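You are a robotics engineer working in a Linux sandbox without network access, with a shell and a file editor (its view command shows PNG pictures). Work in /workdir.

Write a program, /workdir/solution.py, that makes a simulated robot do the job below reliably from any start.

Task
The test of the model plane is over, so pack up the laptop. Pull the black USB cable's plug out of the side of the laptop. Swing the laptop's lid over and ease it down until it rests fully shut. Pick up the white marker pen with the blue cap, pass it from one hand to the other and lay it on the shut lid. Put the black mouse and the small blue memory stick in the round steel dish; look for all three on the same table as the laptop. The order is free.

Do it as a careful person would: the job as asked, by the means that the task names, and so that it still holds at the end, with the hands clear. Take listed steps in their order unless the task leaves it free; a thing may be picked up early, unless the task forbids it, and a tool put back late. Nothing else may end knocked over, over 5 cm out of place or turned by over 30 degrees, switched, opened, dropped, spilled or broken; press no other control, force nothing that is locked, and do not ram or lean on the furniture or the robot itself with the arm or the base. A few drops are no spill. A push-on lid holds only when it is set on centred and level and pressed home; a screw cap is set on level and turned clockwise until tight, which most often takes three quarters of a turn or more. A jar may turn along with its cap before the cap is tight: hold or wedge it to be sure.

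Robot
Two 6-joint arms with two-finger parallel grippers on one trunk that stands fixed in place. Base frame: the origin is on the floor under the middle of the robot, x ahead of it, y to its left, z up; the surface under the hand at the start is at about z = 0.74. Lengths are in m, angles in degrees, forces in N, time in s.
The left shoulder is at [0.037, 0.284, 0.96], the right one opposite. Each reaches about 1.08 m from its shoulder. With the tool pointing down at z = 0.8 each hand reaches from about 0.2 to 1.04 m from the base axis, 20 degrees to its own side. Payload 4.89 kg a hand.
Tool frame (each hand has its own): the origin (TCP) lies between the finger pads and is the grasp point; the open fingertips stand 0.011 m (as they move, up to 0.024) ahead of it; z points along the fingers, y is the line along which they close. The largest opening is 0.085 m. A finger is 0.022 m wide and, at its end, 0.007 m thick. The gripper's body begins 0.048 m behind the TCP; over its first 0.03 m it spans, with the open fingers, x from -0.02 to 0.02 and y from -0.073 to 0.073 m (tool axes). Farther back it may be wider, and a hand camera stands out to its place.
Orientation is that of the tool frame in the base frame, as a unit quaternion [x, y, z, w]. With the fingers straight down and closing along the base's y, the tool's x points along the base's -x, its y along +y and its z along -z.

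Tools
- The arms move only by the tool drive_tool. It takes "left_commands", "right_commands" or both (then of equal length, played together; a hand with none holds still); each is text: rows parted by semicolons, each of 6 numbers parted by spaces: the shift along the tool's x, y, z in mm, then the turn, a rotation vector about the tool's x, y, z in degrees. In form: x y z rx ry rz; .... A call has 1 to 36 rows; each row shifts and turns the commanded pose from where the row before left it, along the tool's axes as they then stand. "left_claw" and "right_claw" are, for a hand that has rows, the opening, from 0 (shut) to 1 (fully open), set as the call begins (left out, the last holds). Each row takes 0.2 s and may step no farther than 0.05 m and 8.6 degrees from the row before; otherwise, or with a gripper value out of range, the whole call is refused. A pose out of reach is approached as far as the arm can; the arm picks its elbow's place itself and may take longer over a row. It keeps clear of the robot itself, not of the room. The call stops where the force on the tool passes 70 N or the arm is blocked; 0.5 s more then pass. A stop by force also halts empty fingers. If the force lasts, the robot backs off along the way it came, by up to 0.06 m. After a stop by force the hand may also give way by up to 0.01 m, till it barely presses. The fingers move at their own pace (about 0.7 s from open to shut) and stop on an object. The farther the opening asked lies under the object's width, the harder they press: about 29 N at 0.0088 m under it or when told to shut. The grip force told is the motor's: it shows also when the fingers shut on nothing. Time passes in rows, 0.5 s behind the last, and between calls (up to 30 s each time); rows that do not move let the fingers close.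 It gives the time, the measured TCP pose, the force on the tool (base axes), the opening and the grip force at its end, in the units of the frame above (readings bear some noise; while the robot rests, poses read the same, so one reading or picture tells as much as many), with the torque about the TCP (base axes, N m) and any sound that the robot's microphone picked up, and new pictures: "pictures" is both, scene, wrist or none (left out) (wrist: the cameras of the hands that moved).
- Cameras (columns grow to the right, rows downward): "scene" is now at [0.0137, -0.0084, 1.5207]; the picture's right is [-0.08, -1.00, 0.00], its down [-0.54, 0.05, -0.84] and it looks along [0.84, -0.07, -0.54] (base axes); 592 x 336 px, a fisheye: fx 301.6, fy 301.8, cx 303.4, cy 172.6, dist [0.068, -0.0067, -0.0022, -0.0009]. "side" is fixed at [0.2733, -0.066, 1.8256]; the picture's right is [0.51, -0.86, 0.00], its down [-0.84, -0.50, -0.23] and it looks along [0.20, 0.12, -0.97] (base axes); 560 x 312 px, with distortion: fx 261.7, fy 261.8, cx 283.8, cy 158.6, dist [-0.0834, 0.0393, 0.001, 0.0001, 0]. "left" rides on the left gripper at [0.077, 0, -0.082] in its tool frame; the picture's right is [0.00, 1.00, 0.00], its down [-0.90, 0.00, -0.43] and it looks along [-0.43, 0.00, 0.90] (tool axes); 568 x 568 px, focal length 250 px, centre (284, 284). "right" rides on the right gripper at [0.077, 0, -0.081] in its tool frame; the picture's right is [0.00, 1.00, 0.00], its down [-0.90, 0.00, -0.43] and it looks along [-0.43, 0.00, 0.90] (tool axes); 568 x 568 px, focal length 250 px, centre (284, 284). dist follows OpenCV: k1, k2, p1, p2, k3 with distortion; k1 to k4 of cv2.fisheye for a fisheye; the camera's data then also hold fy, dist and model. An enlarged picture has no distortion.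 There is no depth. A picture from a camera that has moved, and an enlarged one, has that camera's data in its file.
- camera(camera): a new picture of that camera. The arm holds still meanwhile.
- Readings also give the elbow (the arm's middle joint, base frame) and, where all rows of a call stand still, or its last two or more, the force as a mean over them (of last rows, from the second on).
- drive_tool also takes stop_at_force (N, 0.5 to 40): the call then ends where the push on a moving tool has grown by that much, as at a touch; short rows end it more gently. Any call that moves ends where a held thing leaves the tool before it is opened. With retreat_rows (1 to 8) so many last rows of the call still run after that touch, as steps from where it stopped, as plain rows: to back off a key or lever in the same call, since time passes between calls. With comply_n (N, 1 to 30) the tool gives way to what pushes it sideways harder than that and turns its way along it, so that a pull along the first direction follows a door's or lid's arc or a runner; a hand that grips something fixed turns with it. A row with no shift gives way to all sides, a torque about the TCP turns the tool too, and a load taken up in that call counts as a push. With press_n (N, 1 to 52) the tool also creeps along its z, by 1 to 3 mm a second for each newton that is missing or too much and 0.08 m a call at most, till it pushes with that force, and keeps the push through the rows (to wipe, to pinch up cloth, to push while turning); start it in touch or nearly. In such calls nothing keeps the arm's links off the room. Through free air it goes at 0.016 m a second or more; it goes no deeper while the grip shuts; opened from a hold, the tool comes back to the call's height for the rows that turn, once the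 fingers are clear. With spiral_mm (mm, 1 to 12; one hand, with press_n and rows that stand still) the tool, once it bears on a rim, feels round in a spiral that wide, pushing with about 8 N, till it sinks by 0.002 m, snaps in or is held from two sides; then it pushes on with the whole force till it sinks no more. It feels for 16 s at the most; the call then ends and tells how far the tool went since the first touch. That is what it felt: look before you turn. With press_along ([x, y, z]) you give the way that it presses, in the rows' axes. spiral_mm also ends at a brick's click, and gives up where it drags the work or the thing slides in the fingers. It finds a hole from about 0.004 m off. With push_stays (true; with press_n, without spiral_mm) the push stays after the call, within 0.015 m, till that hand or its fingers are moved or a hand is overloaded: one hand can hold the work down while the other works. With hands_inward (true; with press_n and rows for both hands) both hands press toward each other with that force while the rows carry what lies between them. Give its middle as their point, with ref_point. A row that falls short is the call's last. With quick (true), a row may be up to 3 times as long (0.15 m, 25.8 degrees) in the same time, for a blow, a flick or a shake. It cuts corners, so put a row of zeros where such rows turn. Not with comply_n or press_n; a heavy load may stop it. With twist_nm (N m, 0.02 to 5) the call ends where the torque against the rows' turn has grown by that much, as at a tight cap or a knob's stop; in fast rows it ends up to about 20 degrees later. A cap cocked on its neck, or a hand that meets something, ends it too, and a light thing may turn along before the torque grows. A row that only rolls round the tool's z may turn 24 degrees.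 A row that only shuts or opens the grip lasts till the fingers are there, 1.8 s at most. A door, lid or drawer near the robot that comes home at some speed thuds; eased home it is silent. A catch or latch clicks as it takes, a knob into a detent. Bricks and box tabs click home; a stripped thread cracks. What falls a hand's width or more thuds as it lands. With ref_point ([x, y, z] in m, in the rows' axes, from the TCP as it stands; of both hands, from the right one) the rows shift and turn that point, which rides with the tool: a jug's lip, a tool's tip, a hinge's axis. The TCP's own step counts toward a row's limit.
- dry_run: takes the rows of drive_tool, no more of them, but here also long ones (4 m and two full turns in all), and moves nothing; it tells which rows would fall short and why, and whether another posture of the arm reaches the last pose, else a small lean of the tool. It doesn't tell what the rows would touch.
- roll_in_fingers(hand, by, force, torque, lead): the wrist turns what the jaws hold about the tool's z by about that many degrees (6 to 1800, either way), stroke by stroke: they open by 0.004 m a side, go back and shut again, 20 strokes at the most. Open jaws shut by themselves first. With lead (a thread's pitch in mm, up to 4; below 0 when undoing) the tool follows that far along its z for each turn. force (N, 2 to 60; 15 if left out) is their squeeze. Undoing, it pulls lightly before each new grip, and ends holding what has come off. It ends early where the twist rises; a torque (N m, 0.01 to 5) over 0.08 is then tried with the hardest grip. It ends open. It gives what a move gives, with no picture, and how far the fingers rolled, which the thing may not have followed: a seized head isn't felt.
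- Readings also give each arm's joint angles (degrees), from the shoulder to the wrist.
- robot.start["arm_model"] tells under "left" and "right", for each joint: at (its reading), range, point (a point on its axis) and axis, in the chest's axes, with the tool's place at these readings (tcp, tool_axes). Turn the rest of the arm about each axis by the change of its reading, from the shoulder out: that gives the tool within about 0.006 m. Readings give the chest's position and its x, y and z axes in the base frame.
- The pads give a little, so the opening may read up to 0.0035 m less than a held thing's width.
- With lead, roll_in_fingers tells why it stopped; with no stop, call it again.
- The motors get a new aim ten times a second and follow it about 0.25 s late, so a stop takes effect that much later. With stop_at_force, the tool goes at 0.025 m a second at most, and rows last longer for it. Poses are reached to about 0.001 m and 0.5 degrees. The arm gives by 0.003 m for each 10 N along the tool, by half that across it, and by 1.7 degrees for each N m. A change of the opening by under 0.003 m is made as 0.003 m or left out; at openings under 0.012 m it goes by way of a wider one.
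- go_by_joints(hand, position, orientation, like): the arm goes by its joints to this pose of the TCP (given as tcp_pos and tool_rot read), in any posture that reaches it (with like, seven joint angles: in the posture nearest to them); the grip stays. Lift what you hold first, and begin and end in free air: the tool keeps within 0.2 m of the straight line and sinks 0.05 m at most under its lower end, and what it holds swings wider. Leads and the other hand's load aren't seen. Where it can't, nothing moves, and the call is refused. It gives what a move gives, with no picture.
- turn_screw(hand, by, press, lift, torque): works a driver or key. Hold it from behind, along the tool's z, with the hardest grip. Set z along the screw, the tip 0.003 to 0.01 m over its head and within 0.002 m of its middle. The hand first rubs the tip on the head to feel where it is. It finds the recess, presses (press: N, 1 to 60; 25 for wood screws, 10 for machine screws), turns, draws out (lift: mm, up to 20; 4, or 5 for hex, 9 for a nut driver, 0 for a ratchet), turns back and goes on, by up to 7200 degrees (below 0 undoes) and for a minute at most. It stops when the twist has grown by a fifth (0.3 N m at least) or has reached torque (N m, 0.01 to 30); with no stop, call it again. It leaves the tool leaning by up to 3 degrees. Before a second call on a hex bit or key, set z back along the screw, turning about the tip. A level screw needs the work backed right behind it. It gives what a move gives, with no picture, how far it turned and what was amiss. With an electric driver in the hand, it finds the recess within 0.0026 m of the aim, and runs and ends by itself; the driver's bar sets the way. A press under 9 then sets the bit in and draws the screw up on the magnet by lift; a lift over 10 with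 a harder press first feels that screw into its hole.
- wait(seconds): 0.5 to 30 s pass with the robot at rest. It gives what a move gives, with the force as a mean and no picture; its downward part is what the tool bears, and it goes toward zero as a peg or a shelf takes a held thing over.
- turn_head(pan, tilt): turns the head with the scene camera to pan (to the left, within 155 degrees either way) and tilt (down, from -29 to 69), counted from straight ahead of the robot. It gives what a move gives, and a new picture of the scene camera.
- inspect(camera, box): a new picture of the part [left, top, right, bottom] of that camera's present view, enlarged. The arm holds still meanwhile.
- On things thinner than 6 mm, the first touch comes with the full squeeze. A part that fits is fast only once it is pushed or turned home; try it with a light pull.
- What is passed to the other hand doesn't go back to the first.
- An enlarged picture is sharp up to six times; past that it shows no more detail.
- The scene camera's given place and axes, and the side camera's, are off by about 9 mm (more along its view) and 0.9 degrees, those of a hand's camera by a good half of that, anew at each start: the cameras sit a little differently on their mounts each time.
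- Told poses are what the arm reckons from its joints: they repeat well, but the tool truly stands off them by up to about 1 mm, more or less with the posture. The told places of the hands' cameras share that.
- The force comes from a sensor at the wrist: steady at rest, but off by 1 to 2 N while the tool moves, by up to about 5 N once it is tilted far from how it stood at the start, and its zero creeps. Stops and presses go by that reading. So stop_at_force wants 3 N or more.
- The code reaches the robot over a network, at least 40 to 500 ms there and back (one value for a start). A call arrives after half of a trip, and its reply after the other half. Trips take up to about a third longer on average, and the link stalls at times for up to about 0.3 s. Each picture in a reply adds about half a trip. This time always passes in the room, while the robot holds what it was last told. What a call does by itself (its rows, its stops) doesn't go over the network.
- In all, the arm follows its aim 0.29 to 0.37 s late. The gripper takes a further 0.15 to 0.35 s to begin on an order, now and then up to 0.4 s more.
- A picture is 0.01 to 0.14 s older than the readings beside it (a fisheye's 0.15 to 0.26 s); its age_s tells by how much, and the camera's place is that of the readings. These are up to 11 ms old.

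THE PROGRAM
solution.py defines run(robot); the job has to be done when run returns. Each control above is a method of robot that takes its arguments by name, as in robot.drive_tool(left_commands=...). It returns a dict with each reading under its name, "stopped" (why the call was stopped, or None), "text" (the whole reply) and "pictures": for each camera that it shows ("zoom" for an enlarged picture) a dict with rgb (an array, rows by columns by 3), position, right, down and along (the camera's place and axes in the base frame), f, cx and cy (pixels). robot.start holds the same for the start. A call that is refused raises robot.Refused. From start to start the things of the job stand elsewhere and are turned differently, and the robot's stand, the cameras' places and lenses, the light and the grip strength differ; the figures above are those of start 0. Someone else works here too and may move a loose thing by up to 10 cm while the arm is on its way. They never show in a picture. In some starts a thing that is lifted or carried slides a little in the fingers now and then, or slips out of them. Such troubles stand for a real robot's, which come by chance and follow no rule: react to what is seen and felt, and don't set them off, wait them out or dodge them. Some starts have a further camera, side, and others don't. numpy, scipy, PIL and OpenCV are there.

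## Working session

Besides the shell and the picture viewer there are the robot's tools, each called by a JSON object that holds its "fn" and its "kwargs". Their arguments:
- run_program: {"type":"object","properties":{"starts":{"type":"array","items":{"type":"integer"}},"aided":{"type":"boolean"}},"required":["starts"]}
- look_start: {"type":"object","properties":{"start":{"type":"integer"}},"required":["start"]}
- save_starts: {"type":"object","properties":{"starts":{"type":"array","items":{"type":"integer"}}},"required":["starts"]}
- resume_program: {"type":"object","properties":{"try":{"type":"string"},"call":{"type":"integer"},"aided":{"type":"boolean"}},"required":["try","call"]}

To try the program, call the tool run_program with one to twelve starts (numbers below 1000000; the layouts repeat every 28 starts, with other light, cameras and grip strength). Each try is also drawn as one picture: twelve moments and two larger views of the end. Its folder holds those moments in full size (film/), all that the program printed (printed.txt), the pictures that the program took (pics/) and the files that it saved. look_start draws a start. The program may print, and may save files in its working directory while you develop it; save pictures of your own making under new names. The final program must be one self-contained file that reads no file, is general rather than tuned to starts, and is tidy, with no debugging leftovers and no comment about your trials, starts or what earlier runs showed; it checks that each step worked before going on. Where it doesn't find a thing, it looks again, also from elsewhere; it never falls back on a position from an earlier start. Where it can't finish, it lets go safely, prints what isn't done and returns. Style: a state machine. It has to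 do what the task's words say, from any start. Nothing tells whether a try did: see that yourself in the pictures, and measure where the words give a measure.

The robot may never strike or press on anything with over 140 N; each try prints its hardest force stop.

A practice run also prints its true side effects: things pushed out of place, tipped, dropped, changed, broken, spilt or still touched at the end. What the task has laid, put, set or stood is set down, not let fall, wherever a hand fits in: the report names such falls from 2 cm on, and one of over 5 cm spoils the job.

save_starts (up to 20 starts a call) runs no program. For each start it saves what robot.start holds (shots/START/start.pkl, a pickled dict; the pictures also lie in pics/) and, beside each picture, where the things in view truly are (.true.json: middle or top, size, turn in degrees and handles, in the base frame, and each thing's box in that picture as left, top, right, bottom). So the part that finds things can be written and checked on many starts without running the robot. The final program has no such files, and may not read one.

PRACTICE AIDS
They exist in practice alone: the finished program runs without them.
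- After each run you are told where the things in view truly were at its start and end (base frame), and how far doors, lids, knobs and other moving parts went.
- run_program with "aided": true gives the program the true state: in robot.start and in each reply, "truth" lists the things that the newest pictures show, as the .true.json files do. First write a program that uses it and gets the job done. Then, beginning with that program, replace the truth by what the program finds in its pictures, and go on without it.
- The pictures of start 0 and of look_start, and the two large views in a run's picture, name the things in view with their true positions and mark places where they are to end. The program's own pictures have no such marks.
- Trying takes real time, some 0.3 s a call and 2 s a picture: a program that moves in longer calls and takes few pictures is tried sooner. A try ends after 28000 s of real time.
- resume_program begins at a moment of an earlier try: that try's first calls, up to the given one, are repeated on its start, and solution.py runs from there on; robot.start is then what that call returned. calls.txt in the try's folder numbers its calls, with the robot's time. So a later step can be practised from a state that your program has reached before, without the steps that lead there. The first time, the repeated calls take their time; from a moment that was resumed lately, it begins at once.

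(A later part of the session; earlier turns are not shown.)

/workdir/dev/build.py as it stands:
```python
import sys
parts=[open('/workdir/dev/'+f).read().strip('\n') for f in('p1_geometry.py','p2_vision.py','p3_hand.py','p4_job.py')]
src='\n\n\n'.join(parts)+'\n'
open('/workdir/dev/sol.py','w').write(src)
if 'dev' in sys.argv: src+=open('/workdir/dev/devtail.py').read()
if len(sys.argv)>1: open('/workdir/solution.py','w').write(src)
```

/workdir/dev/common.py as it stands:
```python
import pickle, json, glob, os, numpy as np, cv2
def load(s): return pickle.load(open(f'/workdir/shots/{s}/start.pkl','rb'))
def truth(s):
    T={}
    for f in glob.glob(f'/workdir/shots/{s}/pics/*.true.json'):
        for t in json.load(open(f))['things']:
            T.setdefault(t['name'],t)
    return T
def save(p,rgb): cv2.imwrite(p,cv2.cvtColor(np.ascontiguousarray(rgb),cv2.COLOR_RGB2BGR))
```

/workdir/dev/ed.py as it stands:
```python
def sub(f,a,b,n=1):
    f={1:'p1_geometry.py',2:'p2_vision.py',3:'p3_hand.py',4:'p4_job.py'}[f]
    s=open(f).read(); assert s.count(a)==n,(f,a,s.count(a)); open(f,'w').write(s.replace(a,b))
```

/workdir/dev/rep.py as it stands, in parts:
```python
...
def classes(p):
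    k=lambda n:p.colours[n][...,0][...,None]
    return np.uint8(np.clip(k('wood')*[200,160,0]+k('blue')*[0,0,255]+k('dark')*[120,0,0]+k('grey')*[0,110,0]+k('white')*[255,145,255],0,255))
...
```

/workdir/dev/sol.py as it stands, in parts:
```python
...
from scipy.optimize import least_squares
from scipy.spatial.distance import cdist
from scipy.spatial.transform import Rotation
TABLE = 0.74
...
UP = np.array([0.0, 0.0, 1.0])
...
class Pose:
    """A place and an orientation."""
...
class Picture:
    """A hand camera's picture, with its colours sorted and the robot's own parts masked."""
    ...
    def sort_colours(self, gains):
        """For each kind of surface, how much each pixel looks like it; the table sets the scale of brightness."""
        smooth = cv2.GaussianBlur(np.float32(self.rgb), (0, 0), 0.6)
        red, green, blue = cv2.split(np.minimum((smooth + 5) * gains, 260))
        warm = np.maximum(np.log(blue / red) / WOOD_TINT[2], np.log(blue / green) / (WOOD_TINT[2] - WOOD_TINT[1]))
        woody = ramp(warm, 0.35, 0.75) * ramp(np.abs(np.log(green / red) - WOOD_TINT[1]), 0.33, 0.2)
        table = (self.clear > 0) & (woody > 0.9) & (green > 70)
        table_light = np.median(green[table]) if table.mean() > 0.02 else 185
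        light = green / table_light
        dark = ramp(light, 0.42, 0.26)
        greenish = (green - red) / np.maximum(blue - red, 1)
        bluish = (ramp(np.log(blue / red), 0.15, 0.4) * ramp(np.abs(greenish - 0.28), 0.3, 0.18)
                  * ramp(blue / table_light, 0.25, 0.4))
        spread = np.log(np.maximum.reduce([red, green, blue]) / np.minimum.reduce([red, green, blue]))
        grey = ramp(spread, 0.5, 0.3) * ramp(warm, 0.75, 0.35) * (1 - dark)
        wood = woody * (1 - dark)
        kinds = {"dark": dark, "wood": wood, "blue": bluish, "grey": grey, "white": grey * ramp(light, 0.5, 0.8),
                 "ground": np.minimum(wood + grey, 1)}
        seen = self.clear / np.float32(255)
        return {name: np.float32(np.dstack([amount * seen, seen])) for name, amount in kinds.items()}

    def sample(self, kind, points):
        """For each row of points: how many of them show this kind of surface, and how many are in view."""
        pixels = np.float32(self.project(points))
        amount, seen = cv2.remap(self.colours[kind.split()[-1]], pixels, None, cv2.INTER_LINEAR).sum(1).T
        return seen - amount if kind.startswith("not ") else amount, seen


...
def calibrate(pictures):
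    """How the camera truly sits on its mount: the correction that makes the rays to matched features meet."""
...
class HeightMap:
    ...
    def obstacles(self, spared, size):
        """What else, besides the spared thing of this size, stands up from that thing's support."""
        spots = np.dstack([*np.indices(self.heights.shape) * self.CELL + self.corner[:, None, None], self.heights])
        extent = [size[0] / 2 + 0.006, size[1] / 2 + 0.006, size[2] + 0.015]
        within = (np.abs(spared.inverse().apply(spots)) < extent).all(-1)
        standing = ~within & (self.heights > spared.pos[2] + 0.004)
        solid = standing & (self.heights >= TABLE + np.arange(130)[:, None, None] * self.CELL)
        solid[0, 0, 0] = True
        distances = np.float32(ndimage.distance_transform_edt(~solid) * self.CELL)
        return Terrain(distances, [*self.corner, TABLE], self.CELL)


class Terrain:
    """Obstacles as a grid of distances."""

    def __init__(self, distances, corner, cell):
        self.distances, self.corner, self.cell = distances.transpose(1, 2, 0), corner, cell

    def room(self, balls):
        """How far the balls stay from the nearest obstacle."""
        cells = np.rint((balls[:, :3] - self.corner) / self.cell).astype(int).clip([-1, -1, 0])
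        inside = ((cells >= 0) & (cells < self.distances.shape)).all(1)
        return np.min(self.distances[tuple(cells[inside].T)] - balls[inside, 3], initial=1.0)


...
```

{"fn": "run_program", "kwargs": {"starts": [142,144,145,146,147,149,151,152,153,154,155,158]}}

```text
start 142: the program did not end by itself; ended at 62 s after 33 calls; force stops 0; side effects: none; picture: runs/011_start142/film.png
truly, at the start (base frame, m): large data plug middle [0.563, -0.117, 0.748], turned 0.0 degrees; laptop lid middle [0.637, 0.053, 0.859], turned to 108.0 degrees (shut 0.0, open 130.0); marker pen middle [0.47, 0.25, 0.749], turned -180.0 degrees; laptop middle [0.495, 0.053, 0.747], turned 90.0 degrees; wireless mouse middle [0.436, -0.241, 0.758], turned 69.0 degrees; dish top [0.925, -0.108, 0.754], turned 177.0 degrees; usb stick middle [0.4, -0.34, 0.744], turned 90.0 degrees; steel parts dish middle [0.925, -0.108, 0.761], turned 177.0 degrees; letter e key middle [0.544, 0.121, 0.756], slid to -0.0 (shut 0.0, open 0.001); letter w key middle [0.544, 0.14, 0.756], slid to -0.0 (shut 0.0, open 0.001); three key middle [0.563, 0.131, 0.756], slid to -0.0 (shut 0.0, open 0.001); letter s key middle [0.525, 0.134, 0.756], slid to -0.0 (shut 0.0, open 0.001); letter d key middle [0.525, 0.116, 0.756], slid to -0.0 (shut 0.0, open 0.001); four key middle [0.563, 0.112, 0.756], slid to -0.0 (shut 0.0, open 0.001); two key middle [0.563, 0.15, 0.756], slid to -0.0 (shut 0.0, open 0.001); letter r key middle [0.544, 0.102, 0.756], slid to -0.0 (shut 0.0, open 0.001)
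truly, at the end (base frame, m): large data plug middle [0.563, -0.117, 0.748], turned 0.0 degrees; laptop lid middle [0.495, 0.054, 0.76], turned to -0.0 degrees (shut 0.0, open 130.0); marker pen middle [0.47, 0.25, 0.749], turned -180.0 degrees; laptop middle [0.495, 0.054, 0.747], turned 90.0 degrees; wireless mouse middle [0.436, -0.241, 0.758], turned 69.0 degrees; dish top [0.925, -0.108, 0.754], turned 177.0 degrees; usb stick middle [0.4, -0.34, 0.744], turned 90.0 degrees; steel parts dish middle [0.925, -0.108, 0.761], turned 177.0 degrees; right mouse button middle [0.454, -0.222, 0.764], slid to -0.0 (shut 0.0, open 0.001); left mouse button middle [0.435, -0.215, 0.764], slid to -0.0 (shut 0.0, open 0.001); mouse wheel middle [0.446, -0.216, 0.761], turned to -0.0 degrees (shut 0.0, open 360.0); left aileron middle [0.507, -0.465, 0.768], turned to -0.0 degrees (shut 0.0, open 30.0); servo power cable middle [0.521, -0.222, 0.746]; screwdriver case middle [0.419, -0.474, 0.747], turned 98.0 degrees; white jumper pin middle [0.533, -0.239, 0.741], turned -79.0 degrees; blue jumper pin middle [0.525, -0.229, 0.741], turned -107.0 degrees
truly, parts that move: laptop lid turns from 0 (shut) to 130 (open) degrees: 108 at the start, -0 to 108 on the way, -0 at the end; letter e key slides from 0 (shut) to 1 (open) mm: -0 at the start, -0 to -0 on the way, -0 at the end; letter w key slides from 0 (shut) to 1 (open) mm: -0 at the start, -0 to -0 on the way, -0 at the end; three key slides from 0 (shut) to 1 (open) mm: -0 at the start, -0 to -0 on the way, -0 at the end; letter s key slides from 0 (shut) to 1 (open) mm: -0 at the start, -0 to -0 on the way, -0 at the end; letter d key slides from 0 (shut) to 1 (open) mm: -0 at the start, -0 to -0 on the way, -0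 at the end; four key slides from 0 (shut) to 1 (open) mm: -0 at the start, -0 to -0 on the way, -0 at the end; two key slides from 0 (shut) to 1 (open) mm: -0 at the start, -0 to -0 on the way, -0 at the end

start 144: the program ran to its end; ended at 467 s after 206 calls; force stops 0; side effects: none; picture: runs/011_start144/film.png
truly, at the start (base frame, m): large data plug middle [0.563, -0.017, 0.748], turned 0.0 degrees; laptop lid middle [0.637, 0.153, 0.859], turned to 108.0 degrees (shut 0.0, open 130.0); marker pen middle [0.496, 0.359, 0.749], turned -173.0 degrees; laptop middle [0.495, 0.153, 0.747], turned 90.0 degrees; wireless mouse middle [0.436, -0.141, 0.758], turned 69.0 degrees; dish top [0.967, -0.018, 0.754], turned 174.0 degrees; usb stick middle [0.4, -0.24, 0.744], turned 90.0 degrees; steel parts dish middle [0.967, -0.018, 0.761], turned 174.0 degrees; letter d key middle [0.525, 0.216, 0.756], slid to -0.0 (shut 0.0, open 0.001); letter x key middle [0.506, 0.225, 0.756], slid to -0.0 (shut 0.0, open 0.001); letter c key middle [0.506, 0.206, 0.756], slid to -0.0 (shut 0.0, open 0.001); letter s key middle [0.525, 0.234, 0.756], slid to -0.0 (shut 0.0, open 0.001); letter f key middle [0.525, 0.197, 0.756], slid to -0.0 (shut 0.0, open 0.001); letter e key middle [0.544, 0.221, 0.756], slid to -0.0 (shut 0.0, open 0.001); letter z key middle [0.506, 0.244, 0.756], slid to -0.0 (shut 0.0, open 0.001); letter r key middle [0.544, 0.202, 0.756], slid to -0.0 (shut 0.0, open 0.001)
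truly, at the end (base frame, m): large data plug middle [0.566, -0.045, 0.746], turned -6.0 degrees; laptop lid middle [0.495, 0.154, 0.76], turned to -0.0 degrees (shut 0.0, open 130.0); marker pen middle [0.494, 0.15, 0.77], turned -179.0 degrees; laptop middle [0.495, 0.154, 0.747], turned 90.0 degrees; wireless mouse middle [0.953, -0.01, 0.772], turned 40.0 degrees; dish top [0.967, -0.018, 0.754], turned 174.0 degrees; usb stick middle [0.987, -0.05, 0.758], turned -140.0 degrees; steel parts dish middle [0.967, -0.018, 0.761], turned 174.0 degrees; hot glue gun plug middle [0.422, 0.7, 0.818], turned 90.0 degrees; soldering station plug middle [0.422, 0.45, 0.818], turned 90.0 degrees; soldering station middle [0.585, 0.45, 0.786], turned 90.0 degrees; soldering iron middle [0.615, 0.57, 0.785], turned -180.0 degrees; hot glue gun cord middle [0.494, 0.684, 0.748]; soldering station cord middle [0.469, 0.445, 0.752]; soldering iron stand middle [0.59, 0.57, 0.77], turned 90.0 degrees; rudder middle [0.715, -0.491, 0.834], turned to 0.0 degrees (shut 0.0, open 30.0)
truly, parts that move: laptop lid turns from 0 (shut) to 130 (open) degrees: 108 at the start, -0 to 108 on the way, -0 at the end; letter d key slides from 0 (shut) to 1 (open) mm: -0 at the start, -0 to -0 on the way, -0 at the end; letter x key slides from 0 (shut) to 1 (open) mm: -0 at the start, -0 to -0 on the way, -0 at the end; letter c key slides from 0 (shut) to 1 (open) mm: -0 at the start, -0 to -0 on the way, -0 at the end; letter s key slides from 0 (shut) to 1 (open) mm: -0 at the start, -0 to -0 on the way, -0 at the end; letter f key slides from 0 (shut) to 1 (open) mm: -0 at the start, -0 to -0 on the way, -0 at the end; letter e key slides from 0 (shut) to 1 (open) mm: -0 at the start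, -0 to -0 on the way, -0 at the end; letter z key slides from 0 (shut) to 1 (open) mm: -0 at the start, -0 to -0 on the way, -0 at the end
The laptop is packed up.

start 145: the program did not end by itself; ended at 56 s after 33 calls; force stops 0; side effects: none; picture: runs/011_start145/film.png
truly, at the start (base frame, m): large data plug middle [0.535, -0.094, 0.748], turned -2.0 degrees; laptop lid middle [0.615, 0.074, 0.859], turned to 108.1 degrees (shut 0.0, open 130.0); marker pen middle [0.47, 0.3, 0.749], turned -180.0 degrees; laptop middle [0.473, 0.079, 0.747], turned 88.0 degrees; wireless mouse middle [0.436, -0.191, 0.758], turned 69.0 degrees; dish top [0.91, -0.065, 0.754], turned 90.0 degrees; usb stick middle [0.4, -0.29, 0.744], turned 90.0 degrees; steel parts dish middle [0.91, -0.065, 0.761], turned 90.0 degrees; right mouse button middle [0.454, -0.172, 0.764], slid to -0.0 (shut 0.0, open 0.001); left mouse button middle [0.435, -0.165, 0.764], slid to -0.0 (shut 0.0, open 0.001); small data plug middle [0.612, -0.229, 0.754], turned -159.0 degrees; servo power cable middle [0.521, -0.172, 0.747]; usb data cable middle [0.535, -0.181, 0.745]; left aileron middle [0.507, -0.415, 0.768], turned to -0.0 degrees (shut 0.0, open 30.0); cross servo horn middle [0.57, -0.208, 0.742], turned 112.0 degrees; soldering station plug middle [0.422, 0.4, 0.818], turned 90.0 degrees
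truly, at the end (base frame, m): large data plug middle [0.535, -0.094, 0.748], turned -2.0 degrees; laptop lid middle [0.473, 0.079, 0.76], turned to -0.0 degrees (shut 0.0, open 130.0); marker pen middle [0.47, 0.3, 0.749], turned -180.0 degrees; laptop middle [0.473, 0.079, 0.747], turned 88.0 degrees; wireless mouse middle [0.436, -0.191, 0.758], turned 69.0 degrees; dish top [0.91, -0.065, 0.754], turned 90.0 degrees; usb stick middle [0.4, -0.29, 0.744], turned 90.0 degrees; steel parts dish middle [0.91, -0.065, 0.761], turned 90.0 degrees; right mouse button middle [0.454, -0.172, 0.764], slid to -0.0 (shut 0.0, open 0.001); left mouse button middle [0.435, -0.165, 0.764], slid to -0.0 (shut 0.0, open 0.001); mouse wheel middle [0.446, -0.166, 0.761], turned to -0.0 degrees (shut 0.0, open 360.0); left aileron middle [0.507, -0.415, 0.768], turned to -0.0 degrees (shut 0.0, open 30.0); servo power cable middle [0.521, -0.172, 0.747]; usb data cable middle [0.535, -0.181, 0.745]; white jumper pin middle [0.533, -0.189, 0.741], turned -79.0 degrees; blue jumper pin middle [0.525, -0.179, 0.741], turned -107.0 degrees
truly, parts that move: laptop lid turns from 0 (shut) to 130 (open) degrees: 108.1 at the start, -0 to 108.1 on the way, -0 at the end; right mouse button slides from 0 (shut) to 1 (open) mm: -0 at the start, -0 to -0 on the way, -0 at the end; left mouse button slides from 0 (shut) to 1 (open) mm: -0 at the start, -0 to -0 on the way, -0 at the end; left aileron turns from 0 (shut) to 30 (open) degrees: -0 at the start, -0 to -0 on the way, -0 at the end; rudder turns from 0 (shut) to 30 (open) degrees: 0 at the start, 0 to 0 on the way, 0 at the end; left elevator turns from 0 (shut) to 30 (open) degrees: -0 at the start, -0 to -0 on the way, -0 at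 the end; multimeter dial turns from -60 (shut) to 60 (open) degrees: -60 at the start, -60 to -60 on the way, -60 at the end; seven key slides from 0 (shut) to 1 (open) mm: -0 at the start, -0 to -0 on the way, -0 at the end

start 146: the simulator could not run this start; take another

start 147: the program ran to its end; ended at 512 s after 203 calls; force stops 0; side effects: none; picture: runs/011_start147/film.png
truly, at the start (base frame, m): large data plug middle [0.614, -0.117, 0.748], turned 0.0 degrees; laptop lid middle [0.687, 0.054, 0.859], turned to 108.0 degrees (shut 0.0, open 130.0); marker pen middle [0.52, 0.25, 0.749], turned -180.0 degrees; laptop middle [0.545, 0.054, 0.747], turned 90.0 degrees; wireless mouse middle [0.486, -0.24, 0.758], turned 69.0 degrees; dish top [0.978, -0.107, 0.754], turned -94.0 degrees; usb stick middle [0.45, -0.34, 0.744], turned 90.0 degrees; steel parts dish middle [0.978, -0.107, 0.761], turned -94.0 degrees; right mouse button middle [0.504, -0.222, 0.764], slid to -0.0 (shut 0.0, open 0.001); left mouse button middle [0.485, -0.215, 0.764], slid to -0.0 (shut 0.0, open 0.001); small data plug middle [0.662, -0.278, 0.754], turned -159.0 degrees; servo power cable middle [0.571, -0.222, 0.746]; usb data cable middle [0.595, -0.216, 0.746]; cross servo horn middle [0.62, -0.258, 0.742], turned 112.0 degrees; white jumper wire middle [0.597, -0.2, 0.741]; cross servo horn middle [0.649, -0.232, 0.742], turned 130.0 degrees
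truly, at the end (base frame, m): large data plug middle [0.615, -0.145, 0.746], turned -5.0 degrees; laptop lid middle [0.545, 0.054, 0.76], turned to -0.0 degrees (shut 0.0, open 130.0); marker pen middle [0.547, 0.047, 0.77], turned -177.0 degrees; laptop middle [0.545, 0.054, 0.747], turned 90.0 degrees; wireless mouse middle [0.961, -0.098, 0.772], turned 34.0 degrees; dish top [0.978, -0.107, 0.754], turned -94.0 degrees; usb stick middle [0.996, -0.142, 0.758], turned 35.0 degrees; steel parts dish middle [0.978, -0.107, 0.761], turned -94.0 degrees; short flat screwdriver middle [0.462, -0.491, 0.747], turned 98.0 degrees; long cross-head screwdriver middle [0.449, -0.483, 0.748], turned 98.0 degrees; short cross-head screwdriver middle [0.472, -0.485, 0.747], turned 98.0 degrees; soldering station plug middle [0.472, 0.35, 0.818], turned 90.0 degrees; narrow flat screwdriver middle [0.482, -0.475, 0.748], turned 98.0 degrees; left aileron middle [0.557, -0.465, 0.768], turned to -0.0 degrees (shut 0.0, open 30.0); wide flat screwdriver middle [0.494, -0.474, 0.748], turned 98.0 degrees; hot glue gun cord middle [0.544, 0.585, 0.748]
truly, parts that move: laptop lid turns from 0 (shut) to 130 (open) degrees: 108 at the start, -0 to 108 on the way, -0 at the end; right mouse button slides from 0 (shut) to 1 (open) mm: -0 at the start, -0 to -0 on the way, -0 at the end; left mouse button slides from 0 (shut) to 1 (open) mm: -0 at the start, -0 to -0 on the way, -0 at the end; left aileron turns from 0 (shut) to 30 (open) degrees: -0 at the start, -0 to -0 on the way, -0 at the end; screwdriver case lid turns from 0 (shut) to 180 (open) degrees: 180 at the start, 180 to 180 on the way, 180 at the end; multimeter dial turns from -60 (shut) to 60 (open) degrees: -60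 at the start, -60 to -60 on the way, -60 at the end; seven key slides from 0 (shut) to 1 (open) mm: -0 at the start, -0 to -0 on the way, -0 at the end; eight key slides from 0 (shut) to 1 (open) mm: -0 at the start, -0 to -0 on the way, -0 at the end
The laptop is packed up.

start 149: the simulator could not run this start; take another

start 151: the program ran to its end; ended at 562 s after 220 calls; force stops 0; side effects: none; picture: runs/011_start151/film.png
truly, at the start (base frame, m): large data plug middle [0.512, -0.073, 0.748], turned 4.0 degrees; laptop lid middle [0.575, 0.102, 0.859], turned to 108.1 degrees (shut 0.0, open 130.0); marker pen middle [0.388, 0.31, 0.749], turned -13.0 degrees; laptop middle [0.433, 0.093, 0.747], turned 94.0 degrees; wireless mouse middle [0.386, -0.191, 0.758], turned 69.0 degrees; dish top [0.994, -0.068, 0.754], turned 105.0 degrees; usb stick middle [0.35, -0.29, 0.744], turned 90.0 degrees; steel parts dish middle [0.994, -0.068, 0.761], turned 105.0 degrees; small data plug middle [0.562, -0.229, 0.754], turned -159.0 degrees; letter f key middle [0.46, 0.138, 0.756], slid to -0.0 (shut 0.0, open 0.001); letter c key middle [0.441, 0.146, 0.756], slid to -0.0 (shut 0.0, open 0.001); letter d key middle [0.459, 0.157, 0.756], slid to -0.0 (shut 0.0, open 0.001); letter v key middle [0.442, 0.127, 0.756], slid to -0.0 (shut 0.0, open 0.001); letter g key middle [0.461, 0.119, 0.756], slid to -0.0 (shut 0.0, open 0.001); letter x key middle [0.439, 0.165, 0.756], slid to -0.0 (shut 0.0, open 0.001); letter r key middle [0.479, 0.145, 0.756], slid to -0.0 (shut 0.0, open 0.001)
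truly, at the end (base frame, m): large data plug middle [0.515, -0.099, 0.746], turned -2.0 degrees; laptop lid middle [0.433, 0.093, 0.76], turned to -0.0 degrees (shut 0.0, open 130.0); marker pen middle [0.436, 0.09, 0.77], turned -174.0 degrees; laptop middle [0.433, 0.093, 0.747], turned 94.0 degrees; wireless mouse middle [0.977, -0.057, 0.772], turned -145.0 degrees; dish top [0.994, -0.068, 0.754], turned 105.0 degrees; usb stick middle [1.01, -0.101, 0.758], turned -143.0 degrees; steel parts dish middle [0.994, -0.068, 0.761], turned 105.0 degrees; hot glue gun plug middle [0.372, 0.65, 0.818], turned 90.0 degrees; soldering station plug middle [0.372, 0.4, 0.818], turned 90.0 degrees; rudder middle [0.665, -0.541, 0.834], turned to 0.0 degrees (shut 0.0, open 30.0); soldering iron middle [0.565, 0.52, 0.785], turned -180.0 degrees; hot glue gun cord middle [0.444, 0.634, 0.748]; left elevator middle [0.583, -0.571, 0.76], turned to -0.0 degrees (shut 0.0, open 30.0); soldering iron stand middle [0.54, 0.52, 0.77], turned 90.0 degrees; soldering station middle [0.535, 0.4, 0.786], turned 90.0 degrees
truly, parts that move: laptop lid turns from 0 (shut) to 130 (open) degrees: 108.1 at the start, -0 to 108.1 on the way, -0 at the end; letter f key slides from 0 (shut) to 1 (open) mm: -0 at the start, -0 to -0 on the way, -0 at the end; letter c key slides from 0 (shut) to 1 (open) mm: -0 at the start, -0 to -0 on the way, -0 at the end; letter d key slides from 0 (shut) to 1 (open) mm: -0 at the start, -0 to -0 on the way, -0 at the end; letter v key slides from 0 (shut) to 1 (open) mm: -0 at the start, -0 to -0 on the way, -0 at the end; letter g key slides from 0 (shut) to 1 (open) mm: -0 at the start, -0 to -0 on the way, -0 at the end; letter x key slides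 from 0 (shut) to 1 (open) mm: -0 at the start, -0 to -0 on the way, -0 at the end; letter r key slides from 0 (shut) to 1 (open) mm: -0 at the start, -0 to -0 on the way, -0 at the end
The laptop is packed up.

start 152: the program ran to its end; ended at 605 s after 234 calls; force stops 0; side effects: none; picture: runs/011_start152/film.png
truly, at the start (base frame, m): large data plug middle [0.503, -0.002, 0.748], turned 1.0 degrees; laptop lid middle [0.573, 0.17, 0.859], turned to 108.1 degrees (shut 0.0, open 130.0); marker pen middle [0.391, 0.36, 0.749], turned -174.0 degrees; laptop middle [0.431, 0.167, 0.747], turned 91.0 degrees; wireless mouse middle [0.336, -0.141, 0.758], turned 69.0 degrees; dish top [0.899, -0.001, 0.754], turned 91.0 degrees; usb stick middle [0.3, -0.24, 0.744], turned 90.0 degrees; steel parts dish middle [0.899, -0.001, 0.761], turned 91.0 degrees; four key middle [0.498, 0.227, 0.756], slid to -0.0 (shut 0.0, open 0.001); three key middle [0.497, 0.246, 0.756], slid to -0.0 (shut 0.0, open 0.001); five key middle [0.498, 0.208, 0.756], slid to -0.0 (shut 0.0, open 0.001); letter e key middle [0.479, 0.236, 0.756], slid to -0.0 (shut 0.0, open 0.001); letter r key middle [0.479, 0.217, 0.756], slid to -0.0 (shut 0.0, open 0.001); two key middle [0.497, 0.264, 0.756], slid to -0.0 (shut 0.0, open 0.001); letter w key middle [0.478, 0.255, 0.756], slid to -0.0 (shut 0.0, open 0.001); six key middle [0.499, 0.189, 0.756], slid to -0.0 (shut 0.0, open 0.001)
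truly, at the end (base frame, m): large data plug middle [0.504, -0.024, 0.745], turned -7.0 degrees; laptop lid middle [0.431, 0.167, 0.76], turned to -0.0 degrees (shut 0.0, open 130.0); marker pen middle [0.436, 0.162, 0.77], turned -179.0 degrees; laptop middle [0.431, 0.167, 0.747], turned 91.0 degrees; wireless mouse middle [0.884, 0.009, 0.772], turned -136.0 degrees; dish top [0.899, -0.001, 0.754], turned 91.0 degrees; usb stick middle [0.921, -0.032, 0.758], turned -138.0 degrees; steel parts dish middle [0.899, -0.001, 0.761], turned 91.0 degrees; rudder middle [0.615, -0.491, 0.834], turned to 0.0 degrees (shut 0.0, open 30.0); soldering iron middle [0.515, 0.57, 0.785], turned -180.0 degrees; soldering station plug middle [0.322, 0.45, 0.818], turned 90.0 degrees; soldering station middle [0.485, 0.45, 0.786], turned 90.0 degrees; soldering iron stand middle [0.49, 0.57, 0.77], turned 90.0 degrees; left elevator middle [0.533, -0.521, 0.76], turned to -0.0 degrees (shut 0.0, open 30.0); soldering station cord middle [0.369, 0.445, 0.752]; hot glue gun middle [0.518, 0.756, 0.753], turned 90.0 degrees
truly, parts that move: laptop lid turns from 0 (shut) to 130 (open) degrees: 108.1 at the start, -0 to 108.1 on the way, -0 at the end; four key slides from 0 (shut) to 1 (open) mm: -0 at the start, -0 to -0 on the way, -0 at the end; three key slides from 0 (shut) to 1 (open) mm: -0 at the start, -0 to -0 on the way, -0 at the end; five key slides from 0 (shut) to 1 (open) mm: -0 at the start, -0 to -0 on the way, -0 at the end; letter e key slides from 0 (shut) to 1 (open) mm: -0 at the start, -0 to -0 on the way, -0 at the end; letter r key slides from 0 (shut) to 1 (open) mm: -0 at the start, -0 to -0 on the way, -0 at the end; two key slides from 0 (shut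) to 1 (open) mm: -0 at the start, -0 to -0 on the way, -0 at the end; letter w key slides from 0 (shut) to 1 (open) mm: -0 at the start, -0 to -0 on the way, -0 at the end
GRASP: the fingers did not get hold of the memory stick
The laptop is packed up.

start 153: the program ran to its end; ended at 786 s after 282 calls; force stops 0; side effects: none; picture: runs/011_start153/film.png
truly, at the start (base frame, m): large data plug middle [0.563, -0.017, 0.748], turned 0.0 degrees; laptop lid middle [0.637, 0.153, 0.859], turned to 108.0 degrees (shut 0.0, open 130.0); marker pen middle [0.47, 0.35, 0.749], turned -180.0 degrees; laptop middle [0.495, 0.153, 0.747], turned 90.0 degrees; wireless mouse middle [0.436, -0.141, 0.758], turned 69.0 degrees; dish top [0.954, -0.02, 0.754], turned -87.0 degrees; usb stick middle [0.4, -0.24, 0.744], turned 90.0 degrees; steel parts dish middle [0.954, -0.02, 0.761], turned -87.0 degrees; right mouse button middle [0.454, -0.122, 0.764], slid to -0.0 (shut 0.0, open 0.001); mouse wheel middle [0.446, -0.116, 0.761], turned to -0.0 degrees (shut 0.0, open 360.0); left mouse button middle [0.435, -0.115, 0.764], slid to -0.0 (shut 0.0, open 0.001); small data plug middle [0.612, -0.179, 0.754], turned -159.0 degrees; servo power cable middle [0.521, -0.122, 0.746]; usb data cable middle [0.545, -0.116, 0.746]; cross servo horn middle [0.57, -0.158, 0.742], turned 112.0 degrees; letter d key middle [0.525, 0.216, 0.756], slid to -0.0 (shut 0.0, open 0.001)
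truly, at the end (base frame, m): large data plug middle [0.563, -0.045, 0.746], turned -4.0 degrees; laptop lid middle [0.495, 0.153, 0.76], turned to -0.0 degrees (shut 0.0, open 130.0); marker pen middle [0.49, 0.152, 0.772], turned -180.0 degrees; laptop middle [0.495, 0.153, 0.747], turned 90.0 degrees; wireless mouse middle [0.942, -0.01, 0.772], turned 42.0 degrees; dish top [0.954, -0.02, 0.754], turned -87.0 degrees; usb stick middle [0.974, -0.047, 0.758], turned -139.0 degrees; steel parts dish middle [0.954, -0.02, 0.761], turned -87.0 degrees; soldering station plug middle [0.422, 0.45, 0.818], turned 90.0 degrees; soldering station middle [0.585, 0.45, 0.786], turned 90.0 degrees; soldering iron middle [0.615, 0.57, 0.785], turned -180.0 degrees; hot glue gun cord middle [0.494, 0.684, 0.748]; soldering station cord middle [0.469, 0.445, 0.752]; soldering iron stand middle [0.59, 0.57, 0.77], turned 90.0 degrees; rudder middle [0.715, -0.491, 0.834], turned to 0.0 degrees (shut 0.0, open 30.0); left elevator middle [0.633, -0.521, 0.76], turned to -0.0 degrees (shut 0.0, open 30.0)
truly, parts that move: laptop lid turns from 0 (shut) to 130 (open) degrees: 108 at the start, -0 to 108 on the way, -0 at the end; right mouse button slides from 0 (shut) to 1 (open) mm: -0 at the start, -0 to -0 on the way, -0 at the end; mouse wheel turns from 0 (shut) to 360 (open) degrees: -0 at the start, -0 to -0 on the way, -0 at the end; left mouse button slides from 0 (shut) to 1 (open) mm: -0 at the start, -0 to -0 on the way, -0 at the end; letter d key slides from 0 (shut) to 1 (open) mm: -0 at the start, -0 to -0 on the way, -0 at the end; rudder turns from 0 (shut) to 30 (open) degrees: 0 at the start, 0 to 0 on the way, 0 at the end; left elevator turns from 0 (shut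) to 30 (open) degrees: -0 at the start, -0 to -0 on the way, -0 at the end; left aileron turns from 0 (shut) to 30 (open) degrees: -0 at the start, -0 to -0 on the way, -0 at the end
HAND_OVER: the hands did not both get hold of the marker
LIFT: the marker slipped out of the left hand
The laptop is packed up.

start 154: the program ran to its end; ended at 517 s after 203 calls; force stops 0; side effects: none; picture: runs/011_start154/film.png
truly, at the start (base frame, m): large data plug middle [0.563, -0.117, 0.748], turned 0.0 degrees; laptop lid middle [0.637, 0.053, 0.859], turned to 108.0 degrees (shut 0.0, open 130.0); marker pen middle [0.47, 0.25, 0.749], turned -180.0 degrees; laptop middle [0.495, 0.053, 0.747], turned 90.0 degrees; wireless mouse middle [0.436, -0.241, 0.758], turned 69.0 degrees; dish top [1.025, -0.096, 0.754], turned 96.0 degrees; usb stick middle [0.4, -0.34, 0.744], turned 90.0 degrees; steel parts dish middle [1.025, -0.096, 0.761], turned 96.0 degrees; small data plug middle [0.612, -0.279, 0.754], turned -159.0 degrees; cross servo horn middle [0.57, -0.258, 0.742], turned 112.0 degrees; usb data cable middle [0.545, -0.216, 0.746]; cross servo horn middle [0.599, -0.232, 0.742], turned 130.0 degrees; right mouse button middle [0.454, -0.222, 0.764], slid to -0.0 (shut 0.0, open 0.001); servo power cable middle [0.521, -0.222, 0.746]; servo power plug middle [0.602, -0.178, 0.748], turned -93.0 degrees; mouse wheel middle [0.446, -0.216, 0.761], turned to -0.0 degrees (shut 0.0, open 360.0)
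truly, at the end (base frame, m): large data plug middle [0.566, -0.145, 0.746], turned -6.0 degrees; laptop lid middle [0.495, 0.053, 0.76], turned to -0.0 degrees (shut 0.0, open 130.0); marker pen middle [0.492, 0.049, 0.77], turned -179.0 degrees; laptop middle [0.495, 0.053, 0.747], turned 90.0 degrees; wireless mouse middle [1.015, -0.084, 0.772], turned -145.0 degrees; dish top [1.025, -0.096, 0.754], turned 96.0 degrees; usb stick middle [1.043, -0.128, 0.758], turned 35.0 degrees; steel parts dish middle [1.025, -0.096, 0.761], turned 96.0 degrees; hot glue gun plug middle [0.422, 0.6, 0.818], turned 90.0 degrees; left aileron middle [0.507, -0.465, 0.768], turned to -0.0 degrees (shut 0.0, open 30.0); hot glue gun cord middle [0.494, 0.584, 0.748]; short flat screwdriver middle [0.412, -0.491, 0.747], turned 98.0 degrees; short cross-head screwdriver middle [0.422, -0.485, 0.747], turned 98.0 degrees; soldering station plug middle [0.422, 0.35, 0.818], turned 90.0 degrees; wide flat screwdriver middle [0.444, -0.474, 0.748], turned 98.0 degrees; narrow flat screwdriver middle [0.432, -0.476, 0.748], turned 98.0 degrees
truly, parts that move: laptop lid turns from 0 (shut) to 130 (open) degrees: 108 at the start, -0 to 108 on the way, -0 at the end; right mouse button slides from 0 (shut) to 1 (open) mm: -0 at the start, -0 to -0 on the way, -0 at the end; mouse wheel turns from 0 (shut) to 360 (open) degrees: -0 at the start, -0 to -0 on the way, -0 at the end; left aileron turns from 0 (shut) to 30 (open) degrees: -0 at the start, -0 to -0 on the way, -0 at the end; rudder turns from 0 (shut) to 30 (open) degrees: 0 at the start, 0 to 0 on the way, 0 at the end; multimeter dial turns from -60 (shut) to 60 (open) degrees: -60 at the start, -60 to -60 on the way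, -60 at the end; seven key slides from 0 (shut) to 1 (open) mm: -0 at the start, -0 to -0 on the way, -0 at the end; eight key slides from 0 (shut) to 1 (open) mm: -0 at the start, -0 to -0 on the way, -0 at the end
The laptop is packed up.

start 155: the simulator could not run this start; take another

start 158: the program ran to its end; ended at 531 s after 234 calls; force stops 0; side effects: none; picture: runs/011_start158/film.png
truly, at the start (base frame, m): large data plug middle [0.613, -0.067, 0.748], turned 0.0 degrees; laptop lid middle [0.687, 0.103, 0.859], turned to 108.0 degrees (shut 0.0, open 130.0); marker pen middle [0.475, 0.316, 0.749], turned 4.0 degrees; laptop middle [0.545, 0.103, 0.747], turned 90.0 degrees; wireless mouse middle [0.486, -0.191, 0.758], turned 69.0 degrees; dish top [1.005, -0.045, 0.754], turned 89.0 degrees; usb stick middle [0.45, -0.29, 0.744], turned 90.0 degrees; steel parts dish middle [1.005, -0.045, 0.761], turned 89.0 degrees; soldering station plug middle [0.472, 0.4, 0.818], turned 90.0 degrees; right mouse button middle [0.504, -0.172, 0.764], slid to -0.0 (shut 0.0, open 0.001); left mouse button middle [0.485, -0.165, 0.764], slid to -0.0 (shut 0.0, open 0.001); mouse wheel middle [0.496, -0.166, 0.761], turned to -0.0 degrees (shut 0.0, open 360.0); shift key middle [0.556, 0.225, 0.756], slid to -0.0 (shut 0.0, open 0.001); ctrl key middle [0.535, 0.235, 0.756], slid to -0.0 (shut 0.0, open 0.001); caps key middle [0.575, 0.23, 0.756], slid to -0.0 (shut 0.0, open 0.001); fn key middle [0.535, 0.215, 0.756], slid to -0.0 (shut 0.0, open 0.001)
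truly, at the end (base frame, m): large data plug middle [0.614, -0.096, 0.746], turned -5.0 degrees; laptop lid middle [0.545, 0.103, 0.76], turned to -0.0 degrees (shut 0.0, open 130.0); marker pen middle [0.545, 0.106, 0.772], turned -1.0 degrees; laptop middle [0.545, 0.103, 0.747], turned 90.0 degrees; wireless mouse middle [1.013, -0.06, 0.772], turned 38.0 degrees; dish top [1.005, -0.045, 0.754], turned 89.0 degrees; usb stick middle [0.984, -0.016, 0.758], turned 38.0 degrees; steel parts dish middle [1.005, -0.045, 0.761], turned 89.0 degrees; soldering station plug middle [0.472, 0.4, 0.818], turned 90.0 degrees; hot glue gun cord middle [0.544, 0.634, 0.748]; short flat screwdriver middle [0.462, -0.441, 0.747], turned 98.0 degrees; long cross-head screwdriver middle [0.449, -0.433, 0.748], turned 98.0 degrees; short cross-head screwdriver middle [0.472, -0.435, 0.747], turned 98.0 degrees; narrow flat screwdriver middle [0.482, -0.426, 0.748], turned 98.0 degrees; wide flat screwdriver middle [0.494, -0.424, 0.748], turned 98.0 degrees; left aileron middle [0.557, -0.415, 0.768], turned to -0.0 degrees (shut 0.0, open 30.0)
truly, parts that move: laptop lid turns from 0 (shut) to 130 (open) degrees: 108 at the start, -0 to 108 on the way, -0 at the end; right mouse button slides from 0 (shut) to 1 (open) mm: -0 at the start, -0 to -0 on the way, -0 at the end; left mouse button slides from 0 (shut) to 1 (open) mm: -0 at the start, -0 to -0 on the way, -0 at the end; mouse wheel turns from 0 (shut) to 360 (open) degrees: -0 at the start, -0 to -0 on the way, -0 at the end; shift key slides from 0 (shut) to 1 (open) mm: -0 at the start, -0 to -0 on the way, -0 at the end; ctrl key slides from 0 (shut) to 1 (open) mm: -0 at the start, -0 to -0 on the way, -0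 at the end; caps key slides from 0 (shut) to 1 (open) mm: -0 at the start, -0 to -0 on the way, -0 at the end; fn key slides from 0 (shut) to 1 (open) mm: -0 at the start, -0 to -0 on the way, -0 at the end
GRASP: the fingers did not get hold of the memory stick
The laptop is packed up.
```

```bash
cd /workdir/dev; ls -la ../runs/011_start142 | head; cat ../runs/011_start142/printed.txt; tail -3 ../runs/011_start142/calls.txt | cut -c1-200; free -m; cat /sys/fs/cgroup/memory.max /sys/fs/cgroup/memory.peak /sys/fs/cgroup/memory.events 2>/dev/null; dmesg 2>/dev/null | tail -3; df -h /workdir | tail -1; du -sh ../runs
```

```text
total 1528
drwxr-xr-x  4 agent agent    4096 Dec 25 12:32 .
drwxr-xr-x 32 agent agent    4096 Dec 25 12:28 ..
-rw-r--r--  1 agent agent     632 Jan  1  1970 calls.txt
drwxr-xr-x  2 agent agent    4096 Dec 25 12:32 film
-rw-r--r--  1 agent agent 1476341 Jan  1  1970 film.png
drwxr-xr-x  2 agent agent    4096 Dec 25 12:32 pics
-rw-r--r--  1 agent agent       0 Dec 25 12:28 printed.txt
-rw-r--r--  1 agent agent   62422 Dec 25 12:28 solution.py
31 59.8 s camera
32 61.9 s drive_tool
33 62.1 s camera
               total        used        free      shared  buff/cache   available
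Mem:            3984         351        3401          13         456        3633
Swap:              0           0           0
/dev/vda        252G  5.5G   76G   7% /
1.9G	../runs
```

```bash
cd /workdir/dev; python3 - <<'E'
from ed import sub
sub(2,'''        seen = self.clear / np.float32(255)
        return {name: np.float32(np.dstack([amount * seen, seen])) for name, amount in kinds.items()}
''','''        return {name: np.dstack([np.uint8(amount * self.clear), self.clear]) for name, amount in kinds.items()}
''')
sub(2,"pixels, None, cv2.INTER_LINEAR).sum(1).T","pixels, None, cv2.INTER_LINEAR).sum(1).T / 255")
sub(2,'''        solid = standing & (self.heights >= TABLE + np.arange(130)[:, None, None] * self.CELL)
        solid[0, 0, 0] = True
        distances = np.float32(ndimage.distance_transform_edt(~solid) * self.CELL)
        return Terrain(distances, [*self.corner, TABLE], self.CELL)
''','''        tops = spots[standing]
        return Terrain(np.vstack([tops[tops[:, 2] - drop > TABLE] - drop * UP for drop in np.arange(0, 0.18, 0.003)]))
''')
sub(2,'''    """Obstacles as a grid of distances."""

    def __init__(self, distances, corner, cell):
        self.distances, self.corner, self.cell = distances.transpose(1, 2, 0), corner, cell

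    def room(self, balls):
        """How far the balls stay from the nearest obstacle."""
        cells = np.rint((balls[:, :3] - self.corner) / self.cell).astype(int).clip([-1, -1, 0])
        inside = ((cells >= 0) & (cells < self.distances.shape)).all(1)
        return np.min(self.distances[tuple(cells[inside].T)] - balls[inside, 3], initial=1.0)
''','''    """Obstacles made of points."""

    def __init__(self, points):
        self.tree = KDTree(points)

    def room(self, balls):
        """How far the balls stay from the nearest obstacle; beyond 2 cm, it may count as infinite."""
        distances, _ = self.tree.query(balls[:, :3], distance_upper_bound=balls[:, 3].max() + 0.02)
        return np.min(distances - balls[:, 3])
''')
sub(1,"from scipy.spatial.distance","from scipy.spatial import KDTree\nfrom scipy.spatial.distance")
E
python3 build.py; sed -i "s/\[\.\.\.,0\]\[\.\.\.,None\]/[...,0][...,None]\/255/" rep.py; python3 t18.py; cat > t19.py <<'E'
from rep import *
import sol
def feats(k,n,ct):
    def f(picture):
        g=cv2.resize(cv2.cvtColor(picture.rgb, cv2.COLOR_RGB2GRAY),None,fx=k,fy=k,interpolation=cv2.INTER_CUBIC)
        corners, looks = cv2.SIFT_create(n, contrastThreshold=ct, enable_precise_upscale=True).detectAndCompute(g, cv2.resize(picture.clear, g.shape))
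        return (np.array([c.pt for c in corners])+0.5)*568/len(g)-0.5, np.sqrt(looks / looks.sum(1, keepdims=True))
    return f
k=float(sys.argv[1]); sol.corner_features=feats(k,2500,float(sys.argv[2])); E=[]
for r in('110','109','132','115','113','136'):
    R=pickle.load(open(f'/tmp/rings_{r}.pkl','rb'))[:4]; M=[]
    for ring,m in R:
        P=[]
        for rgb,f,c,pos,rot,clear in ring:
            p=Picture.__new__(Picture); p.rgb,p.focal,p.centre,p.told,p.clear=rgb,f,c,Pose(pos,rot),clear; p.pose=p.told; P.append(p)
        M.append(calibrate(P))
    M=np.array(M)*([1000]*3+[57.3]*3); E.append(M.std(0,ddof=1)); print(k,r,M.mean(0).round(2),M.std(0,ddof=1).round(2))
print(k,'rms',np.sqrt((np.array(E)**2).mean(0)).round(2))
E
python3 t19.py 2 0.02 > /tmp/a.txt & python3 t19.py 1 0.02; python3 t19.py 1 0.01 | tail -1; python3 t19.py 1.375 0.02 | tail -1; wait; cat /tmp/a.txt
```

```text
pictures     before 104 peak 181 after 182 cpu 0.3
calibrate    before 182 peak 459 after 212 cpu 6.5
[ 0.      0.     -0.0002 -0.     -0.     -0.    ]
stick        before 212 peak 212 after 212 cpu 0.9
[ 0.44878125 -0.2905      0.738875  ] 0.8907570542745278
marker       before 212 peak 224 after 224 cpu 1.7
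map          before 224 peak 338 after 213 cpu 3.6
obst         before 213 peak 338 after 213 cpu 0.0
laptop       before 213 peak 216 after 216 cpu 0.4
1.0 110 [ 0.   -0.02  0.9   0.01  0.02 -0.05] [0.16 0.53 1.68 0.04 0.02 0.05]
1.0 109 [ 0.15  1.31 -3.67  0.03  0.   -0.01] [0.25 1.06 3.81 0.07 0.1  0.15]
1.0 132 [ 0.06  0.41 -1.82  0.02 -0.02  0.01] [0.3  1.3  4.34 0.03 0.06 0.07]
1.0 115 [-0.01  0.77 -2.52  0.02  0.   -0.  ] [0.16 0.43 1.67 0.05 0.08 0.15]
1.0 113 [-0.44 -1.34  3.55 -0.03  0.09 -0.15] [0.32 0.96 2.23 0.03 0.07 0.1 ]
1.0 136 [ 0.09  0.09 -0.49  0.   -0.03 -0.01] [0.3  1.53 4.68 0.05 0.05 0.05]
1.0 rms [0.26 1.05 3.31 0.05 0.07 0.1 ]
1.0 rms [0.28 1.06 3.12 0.05 0.07 0.1 ]
1.375 rms [0.13 0.96 2.79 0.03 0.04 0.08]
2.0 110 [ 0.04 -0.32  1.58  0.   -0.    0.  ] [0.13 0.65 2.35 0.03 0.02 0.03]
2.0 109 [-0.17  0.53 -1.82 -0.01  0.05 -0.03] [0.12 0.49 1.51 0.02 0.04 0.06]
2.0 132 [ 0.14  0.4  -1.91  0.01 -0.03  0.  ] [0.16 1.29 4.06 0.01 0.02 0.02]
2.0 115 [-0.1   0.39 -2.12 -0.02  0.02  0.01] [0.16 0.67 2.45 0.01 0.04 0.08]
2.0 113 [-0.36 -1.35  3.45 -0.04  0.08 -0.14] [0.41 1.03 2.27 0.04 0.1  0.15]
2.0 136 [-0.04 -0.08 -0.16 -0.01 -0.01 -0.  ] [0.19 1.09 3.26 0.01 0.03 0.03]
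2.0 rms [0.22 0.91 2.77 0.02 0.05 0.07]
```

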